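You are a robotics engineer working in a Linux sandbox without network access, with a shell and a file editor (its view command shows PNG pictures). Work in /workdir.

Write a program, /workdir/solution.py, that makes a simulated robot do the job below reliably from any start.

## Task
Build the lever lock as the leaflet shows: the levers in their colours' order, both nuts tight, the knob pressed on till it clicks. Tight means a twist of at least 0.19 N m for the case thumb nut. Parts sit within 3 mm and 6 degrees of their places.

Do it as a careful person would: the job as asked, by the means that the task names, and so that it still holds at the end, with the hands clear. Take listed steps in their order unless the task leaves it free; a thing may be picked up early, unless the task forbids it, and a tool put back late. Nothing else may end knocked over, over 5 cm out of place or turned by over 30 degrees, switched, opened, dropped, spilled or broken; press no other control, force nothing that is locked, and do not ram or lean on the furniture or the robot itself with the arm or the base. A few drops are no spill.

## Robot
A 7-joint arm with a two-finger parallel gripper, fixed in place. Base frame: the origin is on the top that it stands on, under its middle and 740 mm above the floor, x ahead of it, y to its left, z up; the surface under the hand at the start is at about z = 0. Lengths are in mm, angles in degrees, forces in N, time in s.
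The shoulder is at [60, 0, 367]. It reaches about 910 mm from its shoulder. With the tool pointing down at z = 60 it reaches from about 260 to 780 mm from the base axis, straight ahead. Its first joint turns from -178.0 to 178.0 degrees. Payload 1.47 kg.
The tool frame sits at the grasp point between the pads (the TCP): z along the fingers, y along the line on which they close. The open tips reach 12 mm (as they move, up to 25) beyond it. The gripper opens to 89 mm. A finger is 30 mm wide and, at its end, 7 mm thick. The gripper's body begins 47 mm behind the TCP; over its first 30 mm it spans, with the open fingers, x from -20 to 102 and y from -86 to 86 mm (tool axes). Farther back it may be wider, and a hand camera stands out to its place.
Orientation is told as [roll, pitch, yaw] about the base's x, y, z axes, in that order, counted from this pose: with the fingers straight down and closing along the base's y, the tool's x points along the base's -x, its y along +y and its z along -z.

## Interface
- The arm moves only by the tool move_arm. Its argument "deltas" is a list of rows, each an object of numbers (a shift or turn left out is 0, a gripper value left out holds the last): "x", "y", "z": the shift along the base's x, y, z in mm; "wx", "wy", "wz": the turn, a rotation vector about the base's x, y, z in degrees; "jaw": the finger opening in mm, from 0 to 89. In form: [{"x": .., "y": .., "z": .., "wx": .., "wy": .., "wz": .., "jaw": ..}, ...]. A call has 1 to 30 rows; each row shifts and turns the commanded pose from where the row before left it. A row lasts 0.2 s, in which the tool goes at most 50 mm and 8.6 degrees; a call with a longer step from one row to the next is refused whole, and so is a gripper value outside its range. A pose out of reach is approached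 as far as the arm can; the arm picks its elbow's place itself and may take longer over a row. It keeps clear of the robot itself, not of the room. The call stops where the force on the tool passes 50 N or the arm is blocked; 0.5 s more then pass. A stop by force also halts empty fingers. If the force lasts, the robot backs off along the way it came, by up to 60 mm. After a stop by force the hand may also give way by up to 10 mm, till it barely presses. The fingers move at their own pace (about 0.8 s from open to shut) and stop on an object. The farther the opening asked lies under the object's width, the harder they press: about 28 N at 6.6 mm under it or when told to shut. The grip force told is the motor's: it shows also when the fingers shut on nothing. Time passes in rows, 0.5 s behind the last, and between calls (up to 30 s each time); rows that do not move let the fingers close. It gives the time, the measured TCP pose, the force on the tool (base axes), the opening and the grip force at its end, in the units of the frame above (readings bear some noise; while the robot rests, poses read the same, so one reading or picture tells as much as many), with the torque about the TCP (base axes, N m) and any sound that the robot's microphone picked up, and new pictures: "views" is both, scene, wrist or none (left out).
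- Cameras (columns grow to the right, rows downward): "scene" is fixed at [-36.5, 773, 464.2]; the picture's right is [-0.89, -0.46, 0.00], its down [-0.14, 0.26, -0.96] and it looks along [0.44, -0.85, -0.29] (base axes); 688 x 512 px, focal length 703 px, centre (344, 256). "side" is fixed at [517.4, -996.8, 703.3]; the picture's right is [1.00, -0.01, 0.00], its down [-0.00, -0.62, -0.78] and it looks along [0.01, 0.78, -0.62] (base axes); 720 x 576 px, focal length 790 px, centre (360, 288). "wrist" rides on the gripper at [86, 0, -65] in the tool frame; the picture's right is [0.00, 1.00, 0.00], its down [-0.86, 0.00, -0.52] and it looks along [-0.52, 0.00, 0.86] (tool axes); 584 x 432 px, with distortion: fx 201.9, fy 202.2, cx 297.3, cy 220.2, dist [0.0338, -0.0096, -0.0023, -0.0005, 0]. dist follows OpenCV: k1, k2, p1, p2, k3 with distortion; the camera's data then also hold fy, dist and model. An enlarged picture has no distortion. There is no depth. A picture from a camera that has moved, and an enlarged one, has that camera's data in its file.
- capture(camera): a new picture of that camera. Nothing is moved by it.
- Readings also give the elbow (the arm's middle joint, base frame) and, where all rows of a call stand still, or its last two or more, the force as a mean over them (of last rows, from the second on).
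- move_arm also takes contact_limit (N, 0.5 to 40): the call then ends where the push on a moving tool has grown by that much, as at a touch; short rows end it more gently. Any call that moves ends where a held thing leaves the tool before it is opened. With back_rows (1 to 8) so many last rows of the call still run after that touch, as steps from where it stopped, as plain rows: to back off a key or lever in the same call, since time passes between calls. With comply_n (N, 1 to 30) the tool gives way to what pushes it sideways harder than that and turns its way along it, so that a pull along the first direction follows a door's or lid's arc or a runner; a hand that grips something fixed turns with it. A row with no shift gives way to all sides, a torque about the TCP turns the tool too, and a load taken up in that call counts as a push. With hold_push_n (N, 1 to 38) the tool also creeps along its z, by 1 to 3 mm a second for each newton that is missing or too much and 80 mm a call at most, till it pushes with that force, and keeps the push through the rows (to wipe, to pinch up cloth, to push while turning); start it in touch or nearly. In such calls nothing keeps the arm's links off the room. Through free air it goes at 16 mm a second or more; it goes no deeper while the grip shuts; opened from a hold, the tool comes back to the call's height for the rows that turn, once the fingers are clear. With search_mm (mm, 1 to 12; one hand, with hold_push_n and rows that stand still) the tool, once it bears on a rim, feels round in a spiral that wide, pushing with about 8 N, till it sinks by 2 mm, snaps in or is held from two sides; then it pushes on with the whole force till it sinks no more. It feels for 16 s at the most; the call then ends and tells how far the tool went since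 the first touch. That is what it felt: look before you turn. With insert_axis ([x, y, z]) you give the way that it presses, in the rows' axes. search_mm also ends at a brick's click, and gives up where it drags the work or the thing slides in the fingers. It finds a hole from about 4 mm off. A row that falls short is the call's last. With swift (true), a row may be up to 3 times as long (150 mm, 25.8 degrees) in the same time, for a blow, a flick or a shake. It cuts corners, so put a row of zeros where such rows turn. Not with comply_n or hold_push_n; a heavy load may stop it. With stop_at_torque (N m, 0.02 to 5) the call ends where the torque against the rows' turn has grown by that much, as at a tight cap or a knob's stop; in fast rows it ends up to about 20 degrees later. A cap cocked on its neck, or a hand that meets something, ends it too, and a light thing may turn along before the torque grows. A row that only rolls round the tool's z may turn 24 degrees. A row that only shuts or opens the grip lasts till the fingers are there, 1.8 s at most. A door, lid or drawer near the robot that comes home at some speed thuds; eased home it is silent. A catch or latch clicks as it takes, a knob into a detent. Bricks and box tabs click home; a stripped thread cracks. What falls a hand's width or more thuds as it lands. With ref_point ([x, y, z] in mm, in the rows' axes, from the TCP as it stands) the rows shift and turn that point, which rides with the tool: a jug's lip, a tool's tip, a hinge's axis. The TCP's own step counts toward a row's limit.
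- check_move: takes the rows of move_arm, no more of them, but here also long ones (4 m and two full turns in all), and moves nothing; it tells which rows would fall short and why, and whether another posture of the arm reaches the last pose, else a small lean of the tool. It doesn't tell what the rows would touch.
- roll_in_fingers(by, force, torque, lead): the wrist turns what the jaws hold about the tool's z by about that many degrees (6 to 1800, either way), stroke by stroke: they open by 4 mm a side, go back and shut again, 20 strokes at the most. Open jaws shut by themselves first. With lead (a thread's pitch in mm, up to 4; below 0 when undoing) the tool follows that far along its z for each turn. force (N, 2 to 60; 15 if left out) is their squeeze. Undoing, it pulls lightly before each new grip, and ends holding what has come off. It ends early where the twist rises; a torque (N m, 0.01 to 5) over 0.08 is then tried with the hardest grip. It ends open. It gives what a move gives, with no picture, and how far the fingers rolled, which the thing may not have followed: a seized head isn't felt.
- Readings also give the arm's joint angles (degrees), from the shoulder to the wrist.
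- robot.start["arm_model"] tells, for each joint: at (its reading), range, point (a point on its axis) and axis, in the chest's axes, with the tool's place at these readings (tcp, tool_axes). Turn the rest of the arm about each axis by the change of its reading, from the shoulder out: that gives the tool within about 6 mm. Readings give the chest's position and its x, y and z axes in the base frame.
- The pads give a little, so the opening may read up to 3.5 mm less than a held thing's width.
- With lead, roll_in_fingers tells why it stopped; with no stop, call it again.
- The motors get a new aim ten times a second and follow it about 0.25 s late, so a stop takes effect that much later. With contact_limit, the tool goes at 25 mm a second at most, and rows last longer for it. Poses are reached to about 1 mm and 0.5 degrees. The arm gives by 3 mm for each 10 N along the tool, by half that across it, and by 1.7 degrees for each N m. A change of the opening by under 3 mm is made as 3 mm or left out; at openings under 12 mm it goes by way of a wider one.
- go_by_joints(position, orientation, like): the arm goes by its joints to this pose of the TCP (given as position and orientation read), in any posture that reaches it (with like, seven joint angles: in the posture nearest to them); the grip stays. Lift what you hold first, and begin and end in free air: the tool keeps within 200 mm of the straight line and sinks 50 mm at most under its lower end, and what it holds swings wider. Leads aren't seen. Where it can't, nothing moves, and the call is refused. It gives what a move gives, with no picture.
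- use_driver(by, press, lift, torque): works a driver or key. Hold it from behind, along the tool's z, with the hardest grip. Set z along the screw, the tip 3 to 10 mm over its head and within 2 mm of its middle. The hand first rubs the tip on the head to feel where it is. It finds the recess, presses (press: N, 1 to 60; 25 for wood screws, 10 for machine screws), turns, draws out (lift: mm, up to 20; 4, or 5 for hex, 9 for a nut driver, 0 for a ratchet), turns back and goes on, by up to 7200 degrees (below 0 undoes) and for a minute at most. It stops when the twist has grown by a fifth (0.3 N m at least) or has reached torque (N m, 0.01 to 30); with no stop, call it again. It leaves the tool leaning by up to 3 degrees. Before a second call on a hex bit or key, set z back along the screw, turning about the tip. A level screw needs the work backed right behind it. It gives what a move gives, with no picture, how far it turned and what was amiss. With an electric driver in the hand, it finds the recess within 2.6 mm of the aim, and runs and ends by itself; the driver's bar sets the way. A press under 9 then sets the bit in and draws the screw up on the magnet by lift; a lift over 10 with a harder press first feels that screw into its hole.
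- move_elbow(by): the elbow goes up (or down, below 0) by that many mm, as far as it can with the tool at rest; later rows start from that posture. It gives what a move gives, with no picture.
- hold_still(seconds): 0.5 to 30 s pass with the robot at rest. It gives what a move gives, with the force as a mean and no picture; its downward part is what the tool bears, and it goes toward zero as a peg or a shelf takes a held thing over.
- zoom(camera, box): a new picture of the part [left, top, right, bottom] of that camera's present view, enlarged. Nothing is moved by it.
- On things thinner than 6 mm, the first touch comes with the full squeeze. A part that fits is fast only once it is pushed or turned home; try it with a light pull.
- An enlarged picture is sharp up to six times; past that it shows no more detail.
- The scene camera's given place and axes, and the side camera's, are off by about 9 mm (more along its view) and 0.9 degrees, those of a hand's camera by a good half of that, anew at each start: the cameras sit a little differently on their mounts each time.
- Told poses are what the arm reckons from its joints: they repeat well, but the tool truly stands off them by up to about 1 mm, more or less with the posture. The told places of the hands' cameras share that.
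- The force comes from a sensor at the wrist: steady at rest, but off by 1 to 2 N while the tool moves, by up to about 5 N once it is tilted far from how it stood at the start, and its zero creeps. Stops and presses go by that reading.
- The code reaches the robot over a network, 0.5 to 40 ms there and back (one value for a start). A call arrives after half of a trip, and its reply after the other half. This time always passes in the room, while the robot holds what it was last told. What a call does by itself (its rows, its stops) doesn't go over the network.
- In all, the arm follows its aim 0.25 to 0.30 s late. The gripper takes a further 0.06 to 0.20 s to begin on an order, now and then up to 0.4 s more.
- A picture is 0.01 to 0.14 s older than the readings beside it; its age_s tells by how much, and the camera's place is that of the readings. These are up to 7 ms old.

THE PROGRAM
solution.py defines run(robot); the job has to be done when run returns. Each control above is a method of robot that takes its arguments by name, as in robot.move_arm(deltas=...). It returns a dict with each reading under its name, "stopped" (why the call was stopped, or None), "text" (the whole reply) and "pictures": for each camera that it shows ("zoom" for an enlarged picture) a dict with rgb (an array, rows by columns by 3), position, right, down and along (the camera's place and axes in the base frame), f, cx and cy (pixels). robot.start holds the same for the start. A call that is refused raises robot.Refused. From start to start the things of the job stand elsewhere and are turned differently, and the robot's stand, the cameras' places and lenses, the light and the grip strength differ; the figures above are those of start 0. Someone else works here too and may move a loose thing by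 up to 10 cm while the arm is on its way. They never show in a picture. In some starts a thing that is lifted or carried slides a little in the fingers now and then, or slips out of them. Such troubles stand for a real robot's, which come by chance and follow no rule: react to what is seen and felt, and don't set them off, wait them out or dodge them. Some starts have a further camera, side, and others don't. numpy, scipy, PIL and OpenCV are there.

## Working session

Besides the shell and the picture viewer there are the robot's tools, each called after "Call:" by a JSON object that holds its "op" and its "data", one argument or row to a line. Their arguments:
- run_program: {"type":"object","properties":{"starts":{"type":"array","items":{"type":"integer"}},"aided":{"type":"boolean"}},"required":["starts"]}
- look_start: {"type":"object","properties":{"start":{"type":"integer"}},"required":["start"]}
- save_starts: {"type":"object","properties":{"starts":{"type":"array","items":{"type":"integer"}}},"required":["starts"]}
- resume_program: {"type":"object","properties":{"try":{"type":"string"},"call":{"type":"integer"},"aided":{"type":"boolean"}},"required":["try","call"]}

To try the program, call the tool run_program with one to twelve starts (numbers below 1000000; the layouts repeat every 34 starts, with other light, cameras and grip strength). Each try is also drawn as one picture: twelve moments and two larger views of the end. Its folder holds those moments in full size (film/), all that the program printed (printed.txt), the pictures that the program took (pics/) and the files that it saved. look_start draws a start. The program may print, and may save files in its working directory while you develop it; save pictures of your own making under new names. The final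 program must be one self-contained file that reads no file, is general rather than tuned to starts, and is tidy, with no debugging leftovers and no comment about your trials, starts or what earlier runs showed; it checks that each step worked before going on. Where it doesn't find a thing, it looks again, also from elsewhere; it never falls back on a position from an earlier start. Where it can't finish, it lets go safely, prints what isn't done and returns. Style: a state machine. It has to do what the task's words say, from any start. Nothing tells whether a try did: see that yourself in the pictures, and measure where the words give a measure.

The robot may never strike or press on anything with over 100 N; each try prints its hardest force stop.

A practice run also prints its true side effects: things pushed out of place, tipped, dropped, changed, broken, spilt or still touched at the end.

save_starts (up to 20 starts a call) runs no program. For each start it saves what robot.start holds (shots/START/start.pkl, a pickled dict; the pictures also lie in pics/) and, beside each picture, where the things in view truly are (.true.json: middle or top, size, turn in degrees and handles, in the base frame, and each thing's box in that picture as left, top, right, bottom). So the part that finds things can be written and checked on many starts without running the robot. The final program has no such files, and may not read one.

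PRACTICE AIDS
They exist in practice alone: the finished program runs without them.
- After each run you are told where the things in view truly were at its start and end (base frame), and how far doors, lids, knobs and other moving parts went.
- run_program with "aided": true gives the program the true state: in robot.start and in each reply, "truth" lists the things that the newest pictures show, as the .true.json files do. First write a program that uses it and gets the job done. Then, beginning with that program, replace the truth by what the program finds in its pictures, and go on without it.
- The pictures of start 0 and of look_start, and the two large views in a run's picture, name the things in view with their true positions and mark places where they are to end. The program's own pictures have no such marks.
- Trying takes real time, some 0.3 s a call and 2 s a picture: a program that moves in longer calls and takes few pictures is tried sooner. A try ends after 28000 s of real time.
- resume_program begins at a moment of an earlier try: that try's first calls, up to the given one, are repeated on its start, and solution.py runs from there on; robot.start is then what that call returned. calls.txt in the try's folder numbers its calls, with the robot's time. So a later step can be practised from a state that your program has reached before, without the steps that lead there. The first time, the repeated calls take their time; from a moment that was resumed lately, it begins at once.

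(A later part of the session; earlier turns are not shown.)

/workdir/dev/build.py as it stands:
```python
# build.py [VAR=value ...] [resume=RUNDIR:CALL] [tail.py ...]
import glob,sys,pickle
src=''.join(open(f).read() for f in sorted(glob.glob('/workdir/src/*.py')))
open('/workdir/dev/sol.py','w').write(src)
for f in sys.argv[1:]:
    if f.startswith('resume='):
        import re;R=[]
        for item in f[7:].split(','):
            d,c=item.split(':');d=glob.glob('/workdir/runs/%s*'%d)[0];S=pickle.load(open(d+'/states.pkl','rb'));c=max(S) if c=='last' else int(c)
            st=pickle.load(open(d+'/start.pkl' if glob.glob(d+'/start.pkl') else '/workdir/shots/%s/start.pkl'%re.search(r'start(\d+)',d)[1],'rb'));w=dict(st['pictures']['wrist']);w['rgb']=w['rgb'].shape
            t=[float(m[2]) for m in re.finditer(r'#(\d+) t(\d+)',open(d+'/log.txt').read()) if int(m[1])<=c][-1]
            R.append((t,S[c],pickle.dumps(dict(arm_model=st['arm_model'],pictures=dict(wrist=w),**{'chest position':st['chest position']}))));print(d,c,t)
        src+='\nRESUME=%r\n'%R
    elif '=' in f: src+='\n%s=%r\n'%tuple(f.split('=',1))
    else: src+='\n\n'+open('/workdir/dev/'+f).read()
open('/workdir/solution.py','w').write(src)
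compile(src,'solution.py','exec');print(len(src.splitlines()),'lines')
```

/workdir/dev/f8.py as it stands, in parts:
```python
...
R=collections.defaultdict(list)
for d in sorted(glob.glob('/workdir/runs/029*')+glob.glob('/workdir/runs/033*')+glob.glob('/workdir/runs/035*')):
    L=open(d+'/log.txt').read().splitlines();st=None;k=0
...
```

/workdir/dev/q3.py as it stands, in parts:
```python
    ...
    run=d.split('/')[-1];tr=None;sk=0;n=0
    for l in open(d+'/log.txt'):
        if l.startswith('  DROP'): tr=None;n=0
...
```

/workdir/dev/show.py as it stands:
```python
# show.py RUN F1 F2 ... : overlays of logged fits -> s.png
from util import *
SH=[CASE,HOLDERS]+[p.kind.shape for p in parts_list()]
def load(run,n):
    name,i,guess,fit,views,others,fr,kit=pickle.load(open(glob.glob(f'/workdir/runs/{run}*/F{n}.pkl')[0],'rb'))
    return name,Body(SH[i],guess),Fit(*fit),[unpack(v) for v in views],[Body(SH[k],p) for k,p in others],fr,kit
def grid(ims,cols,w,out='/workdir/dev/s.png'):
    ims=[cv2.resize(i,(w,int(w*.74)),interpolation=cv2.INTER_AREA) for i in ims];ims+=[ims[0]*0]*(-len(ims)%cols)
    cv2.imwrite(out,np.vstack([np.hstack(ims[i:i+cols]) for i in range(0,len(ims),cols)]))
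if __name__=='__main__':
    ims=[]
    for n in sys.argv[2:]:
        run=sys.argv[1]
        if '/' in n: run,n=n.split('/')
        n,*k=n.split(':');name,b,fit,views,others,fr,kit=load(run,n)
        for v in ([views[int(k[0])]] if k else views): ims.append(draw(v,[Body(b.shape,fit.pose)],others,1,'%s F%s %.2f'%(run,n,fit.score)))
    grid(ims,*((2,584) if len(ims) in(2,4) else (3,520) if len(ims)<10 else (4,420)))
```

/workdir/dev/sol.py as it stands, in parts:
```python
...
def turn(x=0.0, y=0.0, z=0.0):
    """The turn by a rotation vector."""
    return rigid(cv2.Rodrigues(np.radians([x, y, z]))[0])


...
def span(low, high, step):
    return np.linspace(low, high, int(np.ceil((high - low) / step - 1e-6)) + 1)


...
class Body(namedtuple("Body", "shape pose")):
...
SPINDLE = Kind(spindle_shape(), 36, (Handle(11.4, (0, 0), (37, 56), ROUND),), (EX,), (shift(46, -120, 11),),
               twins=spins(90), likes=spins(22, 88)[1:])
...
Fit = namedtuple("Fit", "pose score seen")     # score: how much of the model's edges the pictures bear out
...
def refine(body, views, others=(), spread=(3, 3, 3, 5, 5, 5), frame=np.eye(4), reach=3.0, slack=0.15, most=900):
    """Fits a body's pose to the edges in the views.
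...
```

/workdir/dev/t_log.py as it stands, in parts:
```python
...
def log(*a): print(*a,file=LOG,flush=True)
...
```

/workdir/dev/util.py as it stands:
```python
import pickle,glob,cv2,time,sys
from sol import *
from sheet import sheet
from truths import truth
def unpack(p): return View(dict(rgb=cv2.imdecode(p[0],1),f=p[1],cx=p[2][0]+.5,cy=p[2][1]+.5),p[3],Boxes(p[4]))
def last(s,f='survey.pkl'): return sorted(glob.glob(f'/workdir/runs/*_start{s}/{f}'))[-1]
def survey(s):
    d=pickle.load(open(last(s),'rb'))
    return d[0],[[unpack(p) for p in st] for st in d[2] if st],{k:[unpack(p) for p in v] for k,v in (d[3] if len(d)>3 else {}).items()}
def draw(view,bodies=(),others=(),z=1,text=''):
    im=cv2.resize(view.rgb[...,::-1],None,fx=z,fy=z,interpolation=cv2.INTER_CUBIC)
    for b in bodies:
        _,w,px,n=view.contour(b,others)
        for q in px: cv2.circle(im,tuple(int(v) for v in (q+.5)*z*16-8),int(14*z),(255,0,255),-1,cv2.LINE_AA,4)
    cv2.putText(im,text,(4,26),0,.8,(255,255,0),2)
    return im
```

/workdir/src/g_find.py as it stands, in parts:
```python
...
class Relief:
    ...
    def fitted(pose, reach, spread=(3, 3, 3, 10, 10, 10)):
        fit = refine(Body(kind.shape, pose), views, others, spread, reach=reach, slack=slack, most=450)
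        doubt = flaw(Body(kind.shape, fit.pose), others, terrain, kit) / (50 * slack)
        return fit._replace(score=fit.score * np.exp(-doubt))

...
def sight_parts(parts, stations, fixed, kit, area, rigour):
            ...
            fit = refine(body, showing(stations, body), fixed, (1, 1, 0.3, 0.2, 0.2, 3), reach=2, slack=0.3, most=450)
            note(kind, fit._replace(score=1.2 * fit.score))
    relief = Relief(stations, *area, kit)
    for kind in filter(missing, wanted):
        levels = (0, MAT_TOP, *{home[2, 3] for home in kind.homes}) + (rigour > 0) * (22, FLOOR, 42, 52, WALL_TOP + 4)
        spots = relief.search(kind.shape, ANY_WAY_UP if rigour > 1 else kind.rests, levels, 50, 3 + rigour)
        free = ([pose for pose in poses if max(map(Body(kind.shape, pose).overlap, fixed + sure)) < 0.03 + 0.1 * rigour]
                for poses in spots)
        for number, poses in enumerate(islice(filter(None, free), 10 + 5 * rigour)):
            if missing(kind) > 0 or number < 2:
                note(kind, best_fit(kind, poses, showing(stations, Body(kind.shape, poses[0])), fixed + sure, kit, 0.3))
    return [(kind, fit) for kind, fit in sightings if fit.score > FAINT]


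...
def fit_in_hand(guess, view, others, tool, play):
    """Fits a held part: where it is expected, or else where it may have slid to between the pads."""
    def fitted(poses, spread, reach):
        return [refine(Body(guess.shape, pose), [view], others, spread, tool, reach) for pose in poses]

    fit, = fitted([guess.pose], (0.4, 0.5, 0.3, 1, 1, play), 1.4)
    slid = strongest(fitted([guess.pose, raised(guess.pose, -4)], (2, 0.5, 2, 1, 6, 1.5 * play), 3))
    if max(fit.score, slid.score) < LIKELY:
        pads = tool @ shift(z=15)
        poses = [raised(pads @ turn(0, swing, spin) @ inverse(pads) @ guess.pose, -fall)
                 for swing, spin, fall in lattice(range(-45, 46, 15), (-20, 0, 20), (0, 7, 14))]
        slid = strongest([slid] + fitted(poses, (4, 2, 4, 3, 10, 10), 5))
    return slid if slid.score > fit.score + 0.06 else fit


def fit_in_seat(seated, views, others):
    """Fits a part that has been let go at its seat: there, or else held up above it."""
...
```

```bash
cd /workdir/dev && cat > y2.py <<'E'
from show import *
import re,time
from scipy.ndimage import gaussian_filter1d
for d in sorted(glob.glob('/workdir/runs/041*')+glob.glob('/workdir/runs/035*')):
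    run=d.split('/')[-1]; out={}
    for l in open(d+'/log.txt'):
        m=re.match(r'  F(\d+) fit_in_hand (follower|curtain|spindle)',l)
        if m and len(out.setdefault(m[2],[]))<7:
            name,b,fit,views,others,fr,kit=load(run,m[1])
            A=span(-45,45,3) if m[2]=='spindle' else span(-21,21,3)
            s=np.array([refine(Body(b.shape,fit.pose@turn(z=a)),views,others,(0.4,0.5,0.3,1,1,0.5),fr,1.4).score for a in A])
            g=gaussian_filter1d(s,0.7,mode='nearest');i=(g-0.0005*np.abs(A)).argmax()
            out[m[2]].append('%d(%+.2f)'%(A[i],g[i]-g[len(A)//2]) if A[i] else '0')
    print(run,' | '.join(k[:4]+' '+' '.join(v) for k,v in out.items()),flush=True)
E
time python3 y2.py
```

```text
035_start68 foll 0 0 0 | curt 9(+0.03) 6(+0.02) 0 0 | spin -3(+0.00) 0 -3(+0.02)
035_start74 foll 3(+0.00) -3(+0.01) 0 0 0 0 0 | curt 0 0 0 | spin 3(+0.03) 0 0 0
035_start75 foll 0 0 0 0 0 | curt 0 0 0 | spin 0 0 0
035_start76 foll 0 0 0 | curt 0 0 0 | spin 0 0 0
035_start78 foll 0 0 0 | curt 0 0 0 0 | spin 0 -3(+0.02) -3(+0.01)
035_start81 foll 0 0 0 0 | curt 0 0 0 | spin 0 0 0 0
035_start82 foll 0 0 0 | curt 0 0 3(+0.01) 0 0 | spin -3(+0.01) -3(+0.01) -3(+0.01)
035_start83 foll 0 0 0 | curt -3(+0.02) 0 6(+0.00) | spin 0 -3(+0.01) -3(+0.00)
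041_start40 foll 0 0 3(+0.00) 0 0 0 0 | curt 0 0 0 | spin 0 0 0
041_start42 foll 0 -6(+0.02) -3(+0.01) -3(+0.01) -6(+0.01) -6(+0.02) -6(+0.02) | curt 0 0 0 | spin 0 0 3(+0.03) 3(+0.04)
041_start61 foll 3(+0.01) 3(+0.01) 0 0 0 0 0 | curt 0 0 0 0 | spin 27(+0.21) 30(+0.16) 30(+0.21) 27(+0.15) 30(+0.19) 30(+0.17) 30(+0.16)
041_start62 foll 0 0 0 | curt 0 0 -3(+0.00) | spin 0 0 0
041_start66 foll 0 0 0 | curt 0 0 0 | spin 0 0 0
041_start67 foll 0 0 0 | curt 0 0 0 | spin 0 0 0
041_start88 foll 0 0 0 | curt 9(+0.01) -3(+0.01) 9(+0.03) -3(+0.01) | spin 0 -3(+0.00) -3(+0.01)
041_start92 foll 0 0 0 | curt -3(+0.00) 0 -3(+0.00) | spin 0 0 0
real	0m21.465s
user	0m21.513s
sys	0m0.156s
```

```bash
cd /workdir/dev && for r in 035_start68 041_start88; do grep -E "  F[0-9]+ .* curtain" ../runs/$r/log.txt | cut -c1-140; done; grep -E "  F[0-9]+ .* spindle" ../runs/041_start42/log.txt | cut -c1-140
```

```text
  F36 best_fit curtain score 0.66 seen 205 moved [-0.1 -0.0 -0.1 -0.0 0.0 -0.3] at [208.0 -64.1 23.4] tilt 0.0
  F37 fit_in_hand curtain score 0.66 seen 90 moved [-0.2 0.7 -0.3 0.3 0.2 -1.1] at [208.2 -64.5 35.7] tilt 0.5
  F38 fit_in_hand curtain score 0.61 seen 92 moved [-0.0 -0.1 -0.0 -0.6 -0.1 -1.9] at [14.0 3.8 74.6] tilt 0.7
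  F39 fit_in_hand curtain score 0.67 seen 79 moved [-0.2 0.2 -0.1 -0.0 0.1 1.4] at [15.0 3.6 51.8] tilt 0.1
  F40 fit_in_hand curtain score 0.67 seen 89 moved [-0.0 -0.0 0.1 0.0 0.0 0.1] at [14.2 3.8 51.2] tilt 0.4
  F41 fit_in_seat curtain score 0.74 seen 88 moved [-0.3 -0.2 0.2 -0.1 -0.0 -1.9] at [13.8 3.8 45.2] tilt 0.1
  F35 best_fit curtain score 0.65 seen 243 moved [0.5 -0.1 0.0 -11.7 0.5 179.5] at [308.6 -180.6 9.1] tilt 89.9
  F36 fit_in_hand curtain score 0.65 seen 85 moved [-0.1 0.2 0.0 0.4 -0.0 -0.3] at [309.0 -180.8 20.8] tilt 90.1
  F37 fit_in_hand curtain score 0.68 seen 90 moved [-0.2 -0.4 -0.0 -0.2 -0.0 -0.5] at [13.3 3.4 73.9] tilt 0.3
  F38 fit_in_hand curtain score 0.64 seen 89 moved [0.0 0.2 0.1 0.2 -0.1 0.4] at [14.4 3.4 57.9] tilt 0.4
  F39 fit_in_hand curtain score 0.65 seen 91 moved [-0.1 -0.1 0.1 0.1 0.0 -0.2] at [14.2 4.3 57.5] tilt 0.3
  F40 fit_in_seat curtain score 0.70 seen 88 moved [-0.2 -0.6 0.2 0.0 -0.1 -1.1] at [14.0 3.4 45.2] tilt 0.2
  F98 best_fit spindle score 0.61 seen 160 moved [-0.4 -0.3 -0.0 -0.0 0.1 83.7] at [45.5 -120.2 40.5] tilt 0.1
  F99 fit_in_hand spindle score 0.60 seen 94 moved [-0.1 -0.0 -0.0 -0.2 0.2 -2.5] at [45.1 -120.3 72.1] tilt 0.3
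  F100 fit_in_hand spindle score 0.58 seen 81 moved [-0.3 0.3 -0.1 0.0 -0.3 -0.3] at [-42.4 34.2 105.4] tilt 0.1
  F101 fit_in_hand spindle score 0.62 seen 80 moved [0.2 -0.3 -0.0 0.2 0.0 -1.8] at [-42.2 34.1 104.1] tilt 0.1
  F102 fit_in_hand spindle score 0.61 seen 80 moved [0.1 -0.3 -0.0 0.2 0.0 -1.6] at [-41.9 34.0 104.1] tilt 0.2
  F103 fit_in_seat spindle score 0.55 seen 71 moved [-0.2 0.3 0.1 0.0 -0.1 -0.7] at [-42.2 34.3 62.6] tilt 0.2
```

```bash
cd /workdir/dev && python3 show.py x 035_start68/37 035_start68/38 041_start88/36 041_start88/38
```

```text
(no output)
```

View /workdir/dev/s.png

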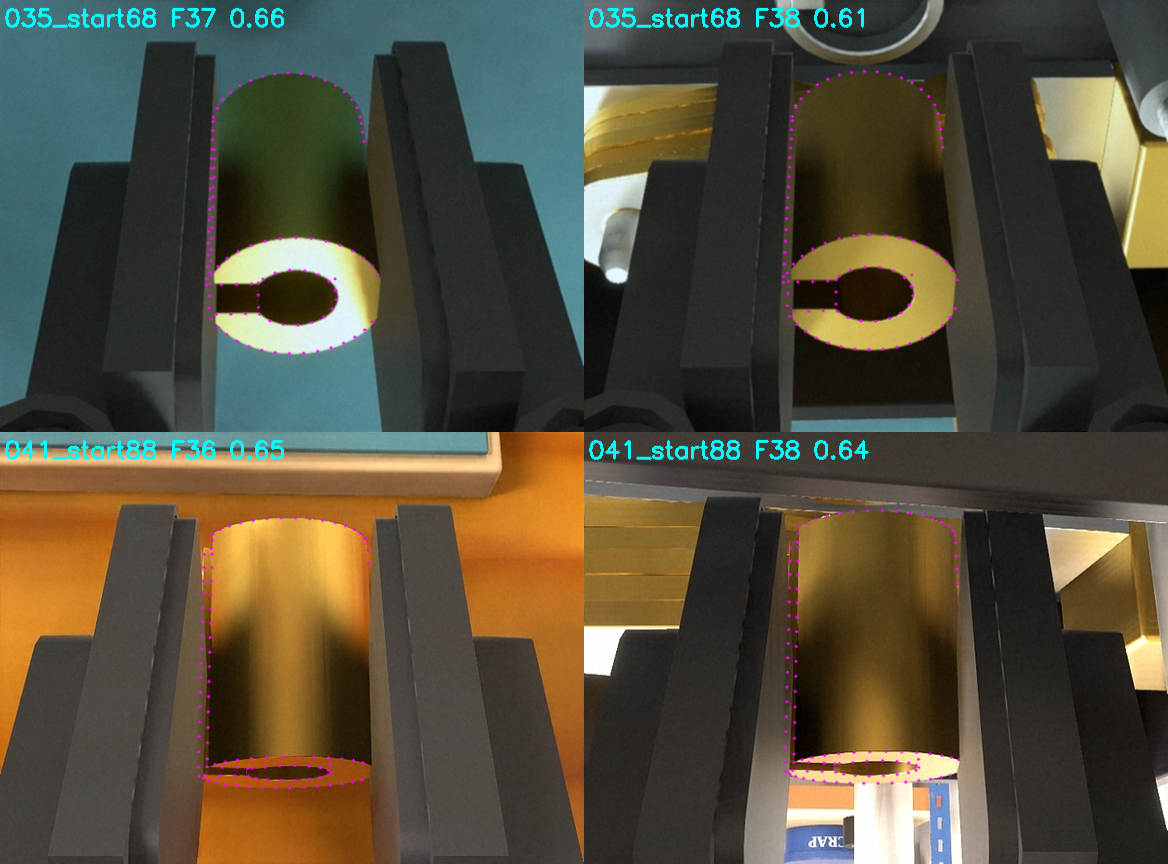

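```bash
cd /workdir/dev && cat > y3.py <<'E'
from show import *
import re,time
from scipy.ndimage import gaussian_filter1d
for d in sorted(glob.glob('/workdir/runs/041*')+glob.glob('/workdir/runs/035*')):
    run=d.split('/')[-1]; out={}
    for l in open(d+'/log.txt'):
        m=re.match(r'  F(\d+) fit_in_hand (follower|spindle)',l)
        if m and len(out.setdefault(m[2],[]))<7:
            name,b,fit,views,others,fr,kit=load(run,m[1])
            A=span(-45,45,3) if m[2]=='spindle' else span(-15,15,3)
            s=np.array([refine(Body(b.shape,fit.pose@turn(z=a)),views,others,(0.4,0.5,0.3,1,1,0.5),fr,1.4).score for a in A])
            w=np.exp((s-s.max())/0.02)*(np.abs(A-A[s.argmax()])<7)
            out[m[2]].append('%.1f'%(w@A/w.sum()))
    print(run,' | '.join(k[:4]+' '+' '.join(v) for k,v in out.items()),flush=True)
E
time python3 y3.py; cat off.py | head -30; python3 off.py 041 2>/dev/null | head -20
```

```text
035_start68 foll -0.4 -1.7 -1.6 | spin -1.9 -1.0 -3.0
035_start74 foll 2.7 -5.1 -0.8 -1.1 0.0 -0.7 -1.4 | spin 3.7 0.9 -0.3 -0.0
035_start75 foll 0.0 -0.3 -0.4 -0.4 -0.2 | spin 1.4 -1.7 -0.6
035_start76 foll 0.0 0.1 -0.6 | spin -0.6 1.3 -0.2
035_start78 foll 0.5 -0.0 0.4 | spin 1.0 -4.0 -2.2
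035_start81 foll -0.5 -0.5 -0.9 -1.1 | spin -0.2 1.6 0.9 0.2
035_start82 foll -0.0 -0.2 -0.1 | spin -1.9 -2.1 -2.7
035_start83 foll 1.4 0.3 0.7 | spin -2.2 -2.5 -2.0
041_start40 foll -0.1 -10.5 2.5 0.0 0.3 -0.9 -0.2 | spin -0.1 0.4 1.1
041_start42 foll 0.0 -4.7 -3.4 -3.6 -4.7 -4.9 -5.1 | spin 0.9 0.3 3.7 3.6
041_start61 foll 3.0 2.6 -0.2 0.2 -0.2 0.1 -0.4 | spin 28.0 29.0 29.8 27.5 31.7 29.5 29.0
041_start62 foll -0.0 0.0 0.0 | spin -0.2 -0.4 0.4
041_start66 foll -1.0 -0.7 -0.4 | spin 1.2 0.4 0.1
041_start67 foll 0.3 0.1 0.3 | spin -0.5 -0.3 -1.2
041_start88 foll -0.2 -0.5 0.5 | spin 0.7 -1.9 -2.3
041_start92 foll -0.3 -0.0 0.2 | spin 1.8 0.0 0.2
# offline state of a run: load(run, call)
from util import *
import glob
def load(run,call=None):
    d=glob.glob('/workdir/runs/%s'%run)[0];S=pickle.load(open(d+'/states.pkl','rb'));call=call or max(S)
    _,kit,mount,P,_=pickle.loads(S[call]);parts=parts_list()
    for p,(q,dn) in zip(parts,P): p.pose,p.done,p.fast=q,dn,dn
    chain=Chain(pickle.load(open(d+'/start.pkl','rb')));chain.kit=kit
    return chain,kit,parts
def others(kit,parts,p): return [Body(CASE,kit),Body(HOLDERS,kit)]+[o.body for o in parts if o is not p and o.pose is not None]
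def show(pl,part):
    if not pl: return 'none'
    a,b=polar(part.pose@pl.grip),polar(pl.target@pl.grip);tip=apply(pl.grip,(0,0,tip_reach(pl.width)))
    return 'cost %.1f w%d/%d tip %s pick r%d roll %d lean %d,%d  end r%d roll %d lean %d,%d tilt %d'%(pl.cost,pl.width,pl.opening,tip.round(1),*a[[1,3,4,5]],*b[[1,3,4,5]],angle_between(pl.target[:3,2],EZ))
real	0m13.648s
user	0m14.022s
sys	0m0.105s
```

```bash
cd /workdir && ls runs/041_start42 | grep -v "^F[0-9]" ; ls runs; du -sh runs; df -h . | tail -1; cat runs/041_start42/printed.txt; ls dev
```

```text
calls.txt
film
film.png
log.txt
pics
printed.txt
solution.py
start.pkl
states.pkl
stop.txt
survey0.pkl
survey1.pkl
002_start1
004_start0
005_start17
006_start17
007_start22
008_start22
009_start0
010_start10
010_start13
010_start14
010_start21
010_start22
010_start24
010_start25
010_start28
011_start0
012_start0
012_start1
012_start7
012_start9
013_start6
014_start1
015_start1
016_start7
017_start7
018_start7
019_start7
020_start7
021_start10
021_start13
021_start14
021_start2
021_start22
021_start28
021_start6
021_start8
022_start10
022_start13
022_start14
022_start19
022_start21
022_start22
022_start27
022_start28
022_start6
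022_start8
023_start8
024_start10
024_start13
024_start14
024_start19
024_start21
024_start22
024_start27
024_start28
024_start6
024_start8
025_start10
025_start14
025_start19
025_start22
025_start27
025_start28
025_start6
025_start8
026_start8
027_start8
028_start22
029_start35
029_start37
029_start43
029_start46
029_start59
029_start63
029_start64
029_start65
030_start64
031_start64
032_start0
033_start36
033_start38
033_start39
033_start45
033_start51
033_start52
033_start54
033_start58
034_start54
035_start68
035_start74
035_start75
035_start76
035_start78
035_start81
035_start82
035_start83
036_start84
037_start50
037_start53
037_start55
037_start56
037_start57
037_start60
038_start56
039_start53
040_start50
041_start40
041_start42
041_start61
041_start62
041_start66
041_start67
041_start88
041_start92
6.2G	runs
/dev/vda        252G  7.9G   74G  10% /
Trouble: the red lever slipped
Trouble: the follower does not go into its seat
kit [480.9 -175.6 0.1] -44.9
The lock is built.
D
E
I
J
L
S
a_.py
ba.py
base0.py
build.py
e1.py
e2.py
e3.py
e4.py
ed.py
f1.py
f2.py
f3.py
f4.py
f5.py
f6.py
f7.py
f8.py
f9.py
fd2.py
fd3.py
fitdims.py
he_006_start17.npy
he_007_start22.npy
l1.py
m1.py
m2.py
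meas.py
o1.txt
o2.txt
off.py
p1.py
p2.py
p3.py
p4.py
p5.py
p6.py
p7.py
pl.py
pl2.py
q1.py
q2.py
q3.py
q4.py
q5.py
q6.py
q7.py
q8.py
s.png
s2.png
shapes_p.py
sheet.py
show.py
sol.py
t2.py
t3.py
t4.py
t_drop.py
t_exp.py
t_flip.py
t_log.py
t_nut.py
t_shelf.py
t_stop.py
t_survey.py
tags.py
truths.py
util.py
w0.pkl
w10.pkl
w13.pkl
w14.pkl
y1.py
y2.py
y3.py
```

```bash
cd /workdir && grep -n -A60 "== inspect keep" runs/041_start62/log.txt | grep -v miss | cut -c1-170 | head -42; echo; grep -n -A40 "== inspect curtain" runs/041_start67/log.txt | grep -v miss | cut -c1-170 | head -36; grep "sight keep" runs/041_start67/log.txt;  grep -B3 -A3 "F[0-9]* best_fit .*" runs/041_start67/log.txt | head -30 | cut -c1-170
```

```text
497:== inspect keep call 352 real 759 mem 368
498-    #354 t477 move_a n10 d[-86.9 -241.8 3.2] -> [149.2 -198.1 119.8] F[-0.2 -0.3 0.1] M[0.02 -0.04 -0.01] w88.3 j[-51 45 -1 87 2 48 -1] 
500-    #357 t483 move_a n24 d[17.6 -38.1 -15.3] -> [188.8 -212.4 103.9] F[-0.2 -0.1 0.6] M[0.01 -0.02 0.0] w88.3 j[-72 48 22 94 -35 24 -114] 
502-  F45 best_fit keep score 0.65 seen 479 moved [-0.2 0.2 -0.1 -0.2 -0.2 -0.0] at [205.8 -205.0 22.3] tilt 5.8
503-== choose_grip keep call 358 real 771 mem 368
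504-== approach keep call 358 real 772 mem 368
505-  plan seat cost 2.5 w30/41 tip [-0.0 -3.0 23.7] pick r683 roll -58 lean 4,-3  end r576 roll 101 lean 0,0 tilt 0
506-    #360 t492 move_a n14 d[17.1 -6.4 -19.6] -> [205.8 -204.7 83.9] F[-0.6 0.0 0.1] M[-0.02 -0.08 0.0] w40.8 j[-62 59 13 70 -8 48 -57] 
508-== next_part keep call 361 real 780 mem 368
509:== inspect keep call 361 real 780 mem 368
510-    #363 t494 move_a n7 d[-74.2 28.8 18.4] -> [132.8 -237.0 102.5] F[-0.2 -0.3 0.7] M[0.04 -0.01 0.01] w88.8 j[-63 38 7 110 -8 14 -44] 
512-    #366 t499 move_a n16 d[75.9 -15.5 3.1] -> [196.8 -193.7 105.6] F[-0.3 -0.2 0.1] M[0.01 -0.05 0.0] w88.8 j[-43 57 -13 68 14 56 39] 
514-  F46 best_fit keep score 0.16 seen 382 moved [-23.1 -10.5 -7.2 -22.7 98.5 78.9] at [182.7 -215.5 15.1] tilt 90.0
515-== seek keep call 367 real 789 mem 368
516-    #369 t502 move_a n8 d[-11.3 91.4 129.8] -> [125.0 -137.0 235.4] F[-0.4 -0.3 0.1] M[0.03 -0.05 0.0] w88.8 j[-35 30 -14 92 8 59 43] 
518-    #375 t504 move_a n7 d[-35.9 -114.7 0.0] -> [180.4 -243.9 235.3] F[-0.5 -0.1 0.2] M[0.01 -0.08 0.0] w88.8 j[-46 45 -16 68 12 68 41] 
520-    #381 t507 move_a n11 d[87.4 13.0 0.0] -> [232.7 -173.0 235.6] F[-0.3 -0.1 0.1] M[0.0 -0.04 0.0] w88.8 j[-47 60 -6 40 5 80 -1] 
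522-  case 0.00 seen 0 0.0s 
523-  V1
524-  sight keep 0.64@197,-273
525-== next_part keep call 385 real 808 mem 368
526:== inspect keep call 385 real 808 mem 368
527-    #387 t514 move_a n8 d[-127.0 1.9 -121.7] -> [141.0 -261.3 114.1] F[-0.5 -0.3 -0.2] M[0.02 -0.07 -0.01] w88.8 j[-52 46 -8 86 8 48 -4] 
529-    #390 t520 move_a n24 d[30.1 -29.4 -15.4] -> [183.5 -261.1 97.7] F[-0.3 -0.3 0.6] M[0.04 -0.03 0.01] w88.8 j[-32 52 -29 92 44 28 108] 
531-  F47 best_fit keep score 0.67 seen 483 moved [-0.2 0.5 -0.3 -0.0 -0.1 0.1] at [197.2 -273.5 16.0] tilt 0.1
532-== choose_grip keep call 391 real 824 mem 368
533-== approach keep call 391 real 825 mem 368
534-  plan seat cost 2.4 w30/41 tip [-0.0 -3.0 23.7] pick r687 roll -71 lean 0,0  end r576 roll 101 lean 0,0 tilt 0
535-    #393 t530 move_a n30 d[3.8 -17.8 -14.9] -> [196.9 -271.0 84.4] F[-0.5 -0.1 0.2] M[-0.01 -0.08 -0.01] w40.8 j[-62 62 7 63 -8 56 -68] 
536-    #394 t531 move_a n2 d[0.0 0.0 0.0] -> [196.8 -270.8 84.3] F[-0.5 -0.1 0.3] M[-0.01 -0.07 -0.01] w40.8 
538-== pick keep call 395 real 834 mem 368
539-    #396 t532 move_a n4 d[0.7 -1.1 -10.1] contact=4 -> [198.6 -272.0 74.0] F[-0.3 -0.4 0.3] M[0.03 -0.04 -0.01] w40.8 
541-    #397 t535 move_a n12 d[0.4 0.3 -25.1] contact=3 -> [199.0 -271.3 48.4] F[-0.3 -0.2 0.1] M[0.0 -0.05 0.01] w40.8 j[-61 67 7 59 -8 54 -68] 
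543-    #398 t536 move_a n1 d[0.0 0.0 0.0] -> [199.0 -271.3 48.4] F[-0.2 0.0 0.4] M[0.02 -0.03 -0.01] w30.0 
544-== lift keep call 398 real 838 mem 368
545-    #399 t538 move_a n4 d[0.0 0.0 12.0] contact=25 -> [198.2 -271.1 60.4] F[-0.4 -0.4 -1.9] M[0.03 -0.06 -0.01] w30.0 
547-  F48 fit_in_hand keep score 0.66 seen 198 moved [0.0 1.0 0.1 0.1 0.0 0.1] at [197.2 -274.1 28.1] tilt 0.2
548-== carry keep call 400 real 841 mem 368
549-    #402 t544 move_a n25 d[114.2 264.7 58.6] -> [93.0 -3.2 119.4] F[-0.4 -0.2 -1.7] M[0.01 -0.05 0.0] w30.0 j[-17 38 -18 102 17 43 91] 
551-== insert keep call 402 real 849 mem 368
552-  F49 fit_in_hand keep score 0.61 seen 197 moved [1.2 -0.7 0.2 -0.4 0.0 0.1] at [93.1 -1.5 86.9] tilt 0.1
553-  case 0.50 seen 1060 0.3s 

419:== inspect curtain call 317 real 687 mem 354
420-    #319 t436 move_a n10 d[235.5 -84.0 -13.6] -> [192.9 -50.2 100.7] F[0.0 -0.6 0.1] M[0.07 -0.03 -0.02] w88.7 j[41 57 -30 74 26 72 122] 
422-    #322 t443 move_a n28 d[-32.5 -32.7 5.9] -> [160.6 -82.7 105.8] F[-0.1 -0.3 -0.1] M[0.03 -0.03 0.0] w88.7 j[18 33 1 110 -1 36 -45] 
424-  F39 best_fit curtain score 0.75 seen 186 moved [-0.0 0.1 -0.4 -0.0 -0.0 0.7] at [166.1 -70.0 23.0] tilt 0.0
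425-== choose_grip curtain call 323 real 698 mem 354
426-== approach curtain call 323 real 699 mem 354
427-  plan seat cost 1.2 w18/29 tip [0.0 9.0 5.7] pick r558 roll -68 lean 0,0  end r461 roll -52 lean 0,0 tilt 0
428-    #325 t447 move_a n8 d[5.4 21.6 -23.2] -> [166.1 -61.1 82.7] F[-0.1 -0.4 -0.2] M[0.04 -0.03 0.01] w29.2 j[15 38 6 106 -7 36 -64] 
430-== next_part curtain call 326 real 705 mem 354
431:== inspect curtain call 326 real 705 mem 354
432-    #328 t450 move_a n8 d[3.0 -51.2 44.9] -> [168.7 -111.8 127.3] F[-0.1 -0.6 0.4] M[0.07 -0.05 -0.02] w88.4 j[16 41 1 91 -2 64 -48] 
434-    #331 t457 move_a n28 d[3.0 54.5 -21.3] -> [171.4 -57.7 105.6] F[-0.2 -0.7 -0.1] M[0.09 -0.05 0.0] w88.4 j[49 41 -31 104 30 43 117] 
436-  F40 best_fit curtain score 0.01 seen 151 moved [-8.4 -18.0 -3.1 77.8 53.8 53.5] at [157.7 -88.0 19.9] tilt 90.0
437-== seek curtain call 332 real 714 mem 354
438-    #334 t460 move_a n8 d[-6.5 91.4 129.6] -> [165.4 33.2 235.3] F[-0.2 -0.7 0.0] M[0.09 -0.06 0.01] w88.4 j[56 34 -33 91 21 61 125] 
440-    #340 t462 move_a n7 d[-35.9 -116.0 0.1] -> [129.1 -82.8 235.1] F[-0.3 -0.5 0.1] M[0.06 -0.07 0.01] w88.4 j[60 20 -43 114 17 53 126] 
442-    #346 t465 move_a n7 d[120.4 20.7 0.2] -> [248.8 -61.3 235.2] F[-0.2 -0.9 0.0] M[0.11 -0.05 0.01] w88.4 j[43 43 -36 78 26 67 124] 
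444-  case 0.50 seen 976 0.4s 
445-  V1
446-  sight curtain 0.67@167,-136
447-== next_part curtain call 350 real 732 mem 354
448:== inspect curtain call 350 real 732 mem 354
449-    #352 t470 move_a n8 d[-52.4 -57.6 -134.7] -> [197.0 -119.3 100.9] F[-0.1 -1.2 0.3] M[0.15 -0.05 -0.04] w88.4 j[37 54 -32 81 27 70 121] 
451-    #355 t477 move_a n30 d[-21.3 -25.3 15.9] -> [176.3 -145.2 116.5] F[-0.4 -0.6 0.1] M[0.07 -0.09 0.0] w88.4 j[12 33 0 108 -0 42 -52] 
452-    #356 t479 move_a n9 d[-4.5 -5.0 -10.1] -> [171.6 -149.8 106.4] F[-0.5 -0.7 0.0] M[0.09 -0.08 0.0] w88.4 j[5 32 8 112 -7 36 -86] 
454-  F41 best_fit curtain score 0.71 seen 188 moved [-0.1 0.0 -0.3 -0.1 0.0 1.0] at [167.5 -136.2 22.9] tilt 0.0
455-== choose_grip curtain call 357 real 747 mem 360
456-== approach curtain call 357 real 748 mem 360
457-  plan seat cost 2.1 w18/29 tip [0.0 0.0 19.7] pick r537 roll -16 lean 0,0  end r456 roll 6 lean 0,0 tilt 0
458-    #359 t485 move_a n14 d[-3.8 13.5 -23.5] -> [167.5 -136.3 82.9] F[-0.4 -0.5 0.1] M[0.06 -0.08 0.0] w29.2 j[18 35 -4 112 5 32 -19] 
460-== pick curtain call 360 real 753 mem 360
461-    #361 t486 move_a n2 d[-0.1 0.0 -2.1] contact=4 -> [167.4 -136.5 81.5] F[-0.3 -0.8 -0.1] M[0.09 -0.07 0.01] w29.2 
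463-    #362 t489 move_a n12 d[-0.0 0.2 -25.3] contact=3 -> [167.5 -136.4 55.9] F[-0.3 -0.8 0.0] M[0.09 -0.07 0.01] w29.2 j[18 39 -4 112 5 30 -19] 
465-    #363 t490 move_a n1 d[0.0 0.0 0.0] -> [167.5 -136.3 56.0] F[-0.5 -0.1 0.5] M[0.05 -0.11 0.01] w18.0 
466-== lift curtain call 363 real 759 mem 360
467-    #364 t492 move_a n4 d[0.0 0.0 12.1] contact=25 -> [167.1 -136.3 67.5] F[-0.5 -0.8 -0.5] M[0.09 -0.1 0.0] w18.0 
  sight keep 0.50@-50,157 0.43@62,156 0.38@0,155 0.39@-83,153 0.42@33,155 0.43@44,156 0.42@115,157 0.42@116,157 0.34@-113,154 0.41@144,156
  sight keep 0.29@-105,158 0.26@94,-250 0.31@52,-247 0.33@-67,152 0.26@-13,158 0.64@264,-196
      miss [1.0 -0.2 0.7]
    #92 t106 move_a n24 d[30.7 60.1 -14.7] -> [-52.3 171.1 106.0] F[0.1 -0.1 -0.6] M[0.01 0.01 0.0] w88.7 j[76 33 -22 114 20 36 122] 
      miss [0.0 -0.1 0.3]
  F0 best_fit None score 0.35 seen 427 moved [21.4 5.4 -0.5 4.4 -10.2 179.0] at [-28.7 163.1 21.9] tilt 74.3
    #95 t110 move_a n7 d[115.0 -1.0 -0.3] -> [62.6 170.6 106.2] F[0.3 0.1 -0.3] M[-0.03 0.04 0.0] w88.7 j[65 45 -22 94 22 45 122] 
      miss [-0.0 0.3 0.8]
    #98 t116 move_a n30 d[51.5 -19.4 111.9] -> [115.0 151.0 219.6] F[0.1 0.0 -0.1] M[-0.02 0.02 -0.01] w88.7 j[36 51 11 58 -9 85 -51] 
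    #99 t119 move_a n10 d[10.6 -4.7 -68.8] -> [125.5 146.0 149.9] F[0.4 -0.4 0.1] M[0.04 0.04 -0.02] w88.7 j[33 62 16 51 -15 85 -88] 
      miss [0.7 -0.3 1.0]
  F1 best_fit None score 0.29 seen 457 moved [-9.8 9.9 -1.2 5.1 29.4 176.0] at [52.9 166.5 20.8] tilt 36.2
    #102 t122 move_a n7 d[-38.9 -29.3 -28.8] -> [86.5 117.1 121.1] F[0.1 0.2 -0.3] M[-0.05 0.01 0.01] w88.7 j[26 38 16 100 -15 43 -86] 
      miss [0.1 0.3 0.2]
    #105 t129 move_a n30 d[-34.3 44.3 6.9] -> [52.2 160.7 128.0] F[0.1 -0.3 -0.3] M[0.02 0.02 0.0] w88.7 j[62 39 -19 98 17 45 86] 
    #106 t132 move_a n9 d[-7.6 8.8 -21.1] -> [45.0 170.5 106.7] F[0.1 -0.1 -0.4] M[-0.01 0.01 0.01] w88.7 j[69 44 -25 97 24 45 121] 
      miss [0.6 0.6 0.0]
  F2 best_fit None score 0.29 seen 429 moved [-13.5 9.5 -7.9 -107.3 -2.9 2.3] at [31.3 165.7 15.4] tilt 90.1
    #109 t135 move_a n5 d[-11.7 -0.6 0.9] -> [33.4 169.5 108.0] F[0.2 -0.2 -0.5] M[0.01 0.03 0.0] w88.7 
      miss [0.3 -0.1 0.5]
    #112 t142 move_a n30 d[52.0 -17.4 111.3] -> [85.6 152.2 219.8] F[0.2 -0.5 -0.3] M[0.04 0.03 -0.01] w88.7 j[39 45 7 68 -6 80 -53] 
    #113 t144 move_a n10 d[10.7 -4.3 -67.9] -> [95.7 147.5 151.8] F[0.2 -0.3 -0.1] M[0.03 0.02 -0.01] w88.7 j[35 54 14 64 -12 79 -89] 
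      miss [-0.3 -0.4 0.7]
  F3 best_fit None score 0.24 seen 557 moved [-4.5 -4.6 6.1 5.2 -3.6 -1.2] at [29.2 151.3 30.3] tilt 22.5
== next_part None call 114 real 226 mem 351
== inspect dead bolt call 114 real 226 mem 351
    #116 t149 move_a n12 d[-186.9 -254.6 -26.4] -> [-90.7 -107.7 125.2] F[0.4 -0.3 -0.2] M[0.02 0.06 -0.02] w88.7 j[20 5 12 148 -5 43 -95] 
--
    #119 t156 move_a n30 d[-51.8 36.0 -9.5] -> [-141.8 -71.0 116.9] F[0.2 -0.3 -0.3] M[0.03 0.02 0.01] w88.7 j[24 -4 20 165 3 21 112] 
    #120 t157 move_a n6 d[-5.6 3.0 -1.0] -> [-148.2 -67.8 115.9] F[0.0 -0.1 -0.5] M[-0.01 0.0 0.01] w88.7 j[23 -5 22 166 6 18 133] 
      miss [0.1 0.7 1.1]
  F4 best_fit dead bolt score 0.64 seen 711 moved [-0.1 0.2 -0.3 -0.1 0.1 0.0] at [-149.2 -81.8 31.1] tilt 0.1
```

```bash
cd /workdir && cat dev/q8.py && dev/E <<'E'
sub('src/g_find.py','''    return slid if slid.score > fit.score + 0.06 else fit


def fit_in_seat''','''    fit = slid if slid.score > fit.score + 0.06 else fit
    if guess.shape is not SPINDLE.shape:
        return fit
    angles = span(-45, 45, 3)       # its holder hides the spindle's square, so the square's turn shows only now
    spun = fitted([fit.pose @ turn(z=angle) for angle in angles], (0.4, 0.5, 0.3, 1, 1, 0.5), 1.4)
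    scores = np.array([fit.score for fit in spun])
    weights = np.exp(scores / 0.02) * (np.abs(angles - angles[scores.argmax()]) < 7)
    return Fit(fit.pose @ turn(z=np.average(angles, weights=weights)), scores.max(), fit.seen)


def fit_in_seat''')
sub('src/g_find.py','islice(filter(None, free), 10 + 5 * rigour)','islice(filter(None, free), 20)')
E
python3 dev/build.py t_log.py; awk 'length>120{print FILENAME":"FNR": "length}' src/*.py; cd dev; time python3 q8.py 041_start67 2>&1 | tail -20
```

```text
from l1 import *
from off import load
SH=[CASE,HOLDERS]+[p.kind.shape for p in parts_list()]
for run in sys.argv[1:]:
    kit,(names,fixed,area,th),st=surv(run,0);P=parts_list();fixed=[Body(SH[i],q) for i,q in fixed]
    t=time.time();o=sorted(sight_parts(P,st,fixed,kit,area,th),key=lambda s:-s[1].score)
    S=pickle.load(open(glob.glob('/workdir/runs/%s/states.pkl'%run)[0],'rb'));_,_,old=load(run,min(S));row=''
    for k in dict.fromkeys(p.kind for p in P):
        mine=[p for p in old if p.kind is k and p.pose is not None];f=[f for kk,f in o if kk is k];good=[min([norm(Body(k.shape,g.pose).middle-p.body.middle) for p in mine]+[99])<4 for g in f]
        n=sum(p.kind is k for p in P)
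        row+=' %s %s%.2f/%.2f'%([p.name for p in P if p.kind is k][0][:4],'' if sum(good[:n])==n else 'XX',min([g.score for g in f[:n]]+[9]),max([g.score for g,ok in zip(f,good) if not ok]+[0]))
    print(run[-2:],'%.0fs'%(time.time()-t),row.replace('0.','.'),flush=True)
2488 lines
src/d_vision.py:42: 122
src/d_vision.py:99: 122
src/h_plan.py:182: 121
src/h_plan.py:222: 121
src/h_plan.py:243: 121
src/j_job.py:42: 125
67 25s  dead .77/.00 red  .60/.00 foll .68/.27 curt .70/.40 latc .62/.00 keep XX.62/.62 cove .63/.00 firs .76/.00 spin .62/.00 knob .46/.00 key .62/.00
real	0m25.600s
user	0m26.839s
sys	0m0.430s
```

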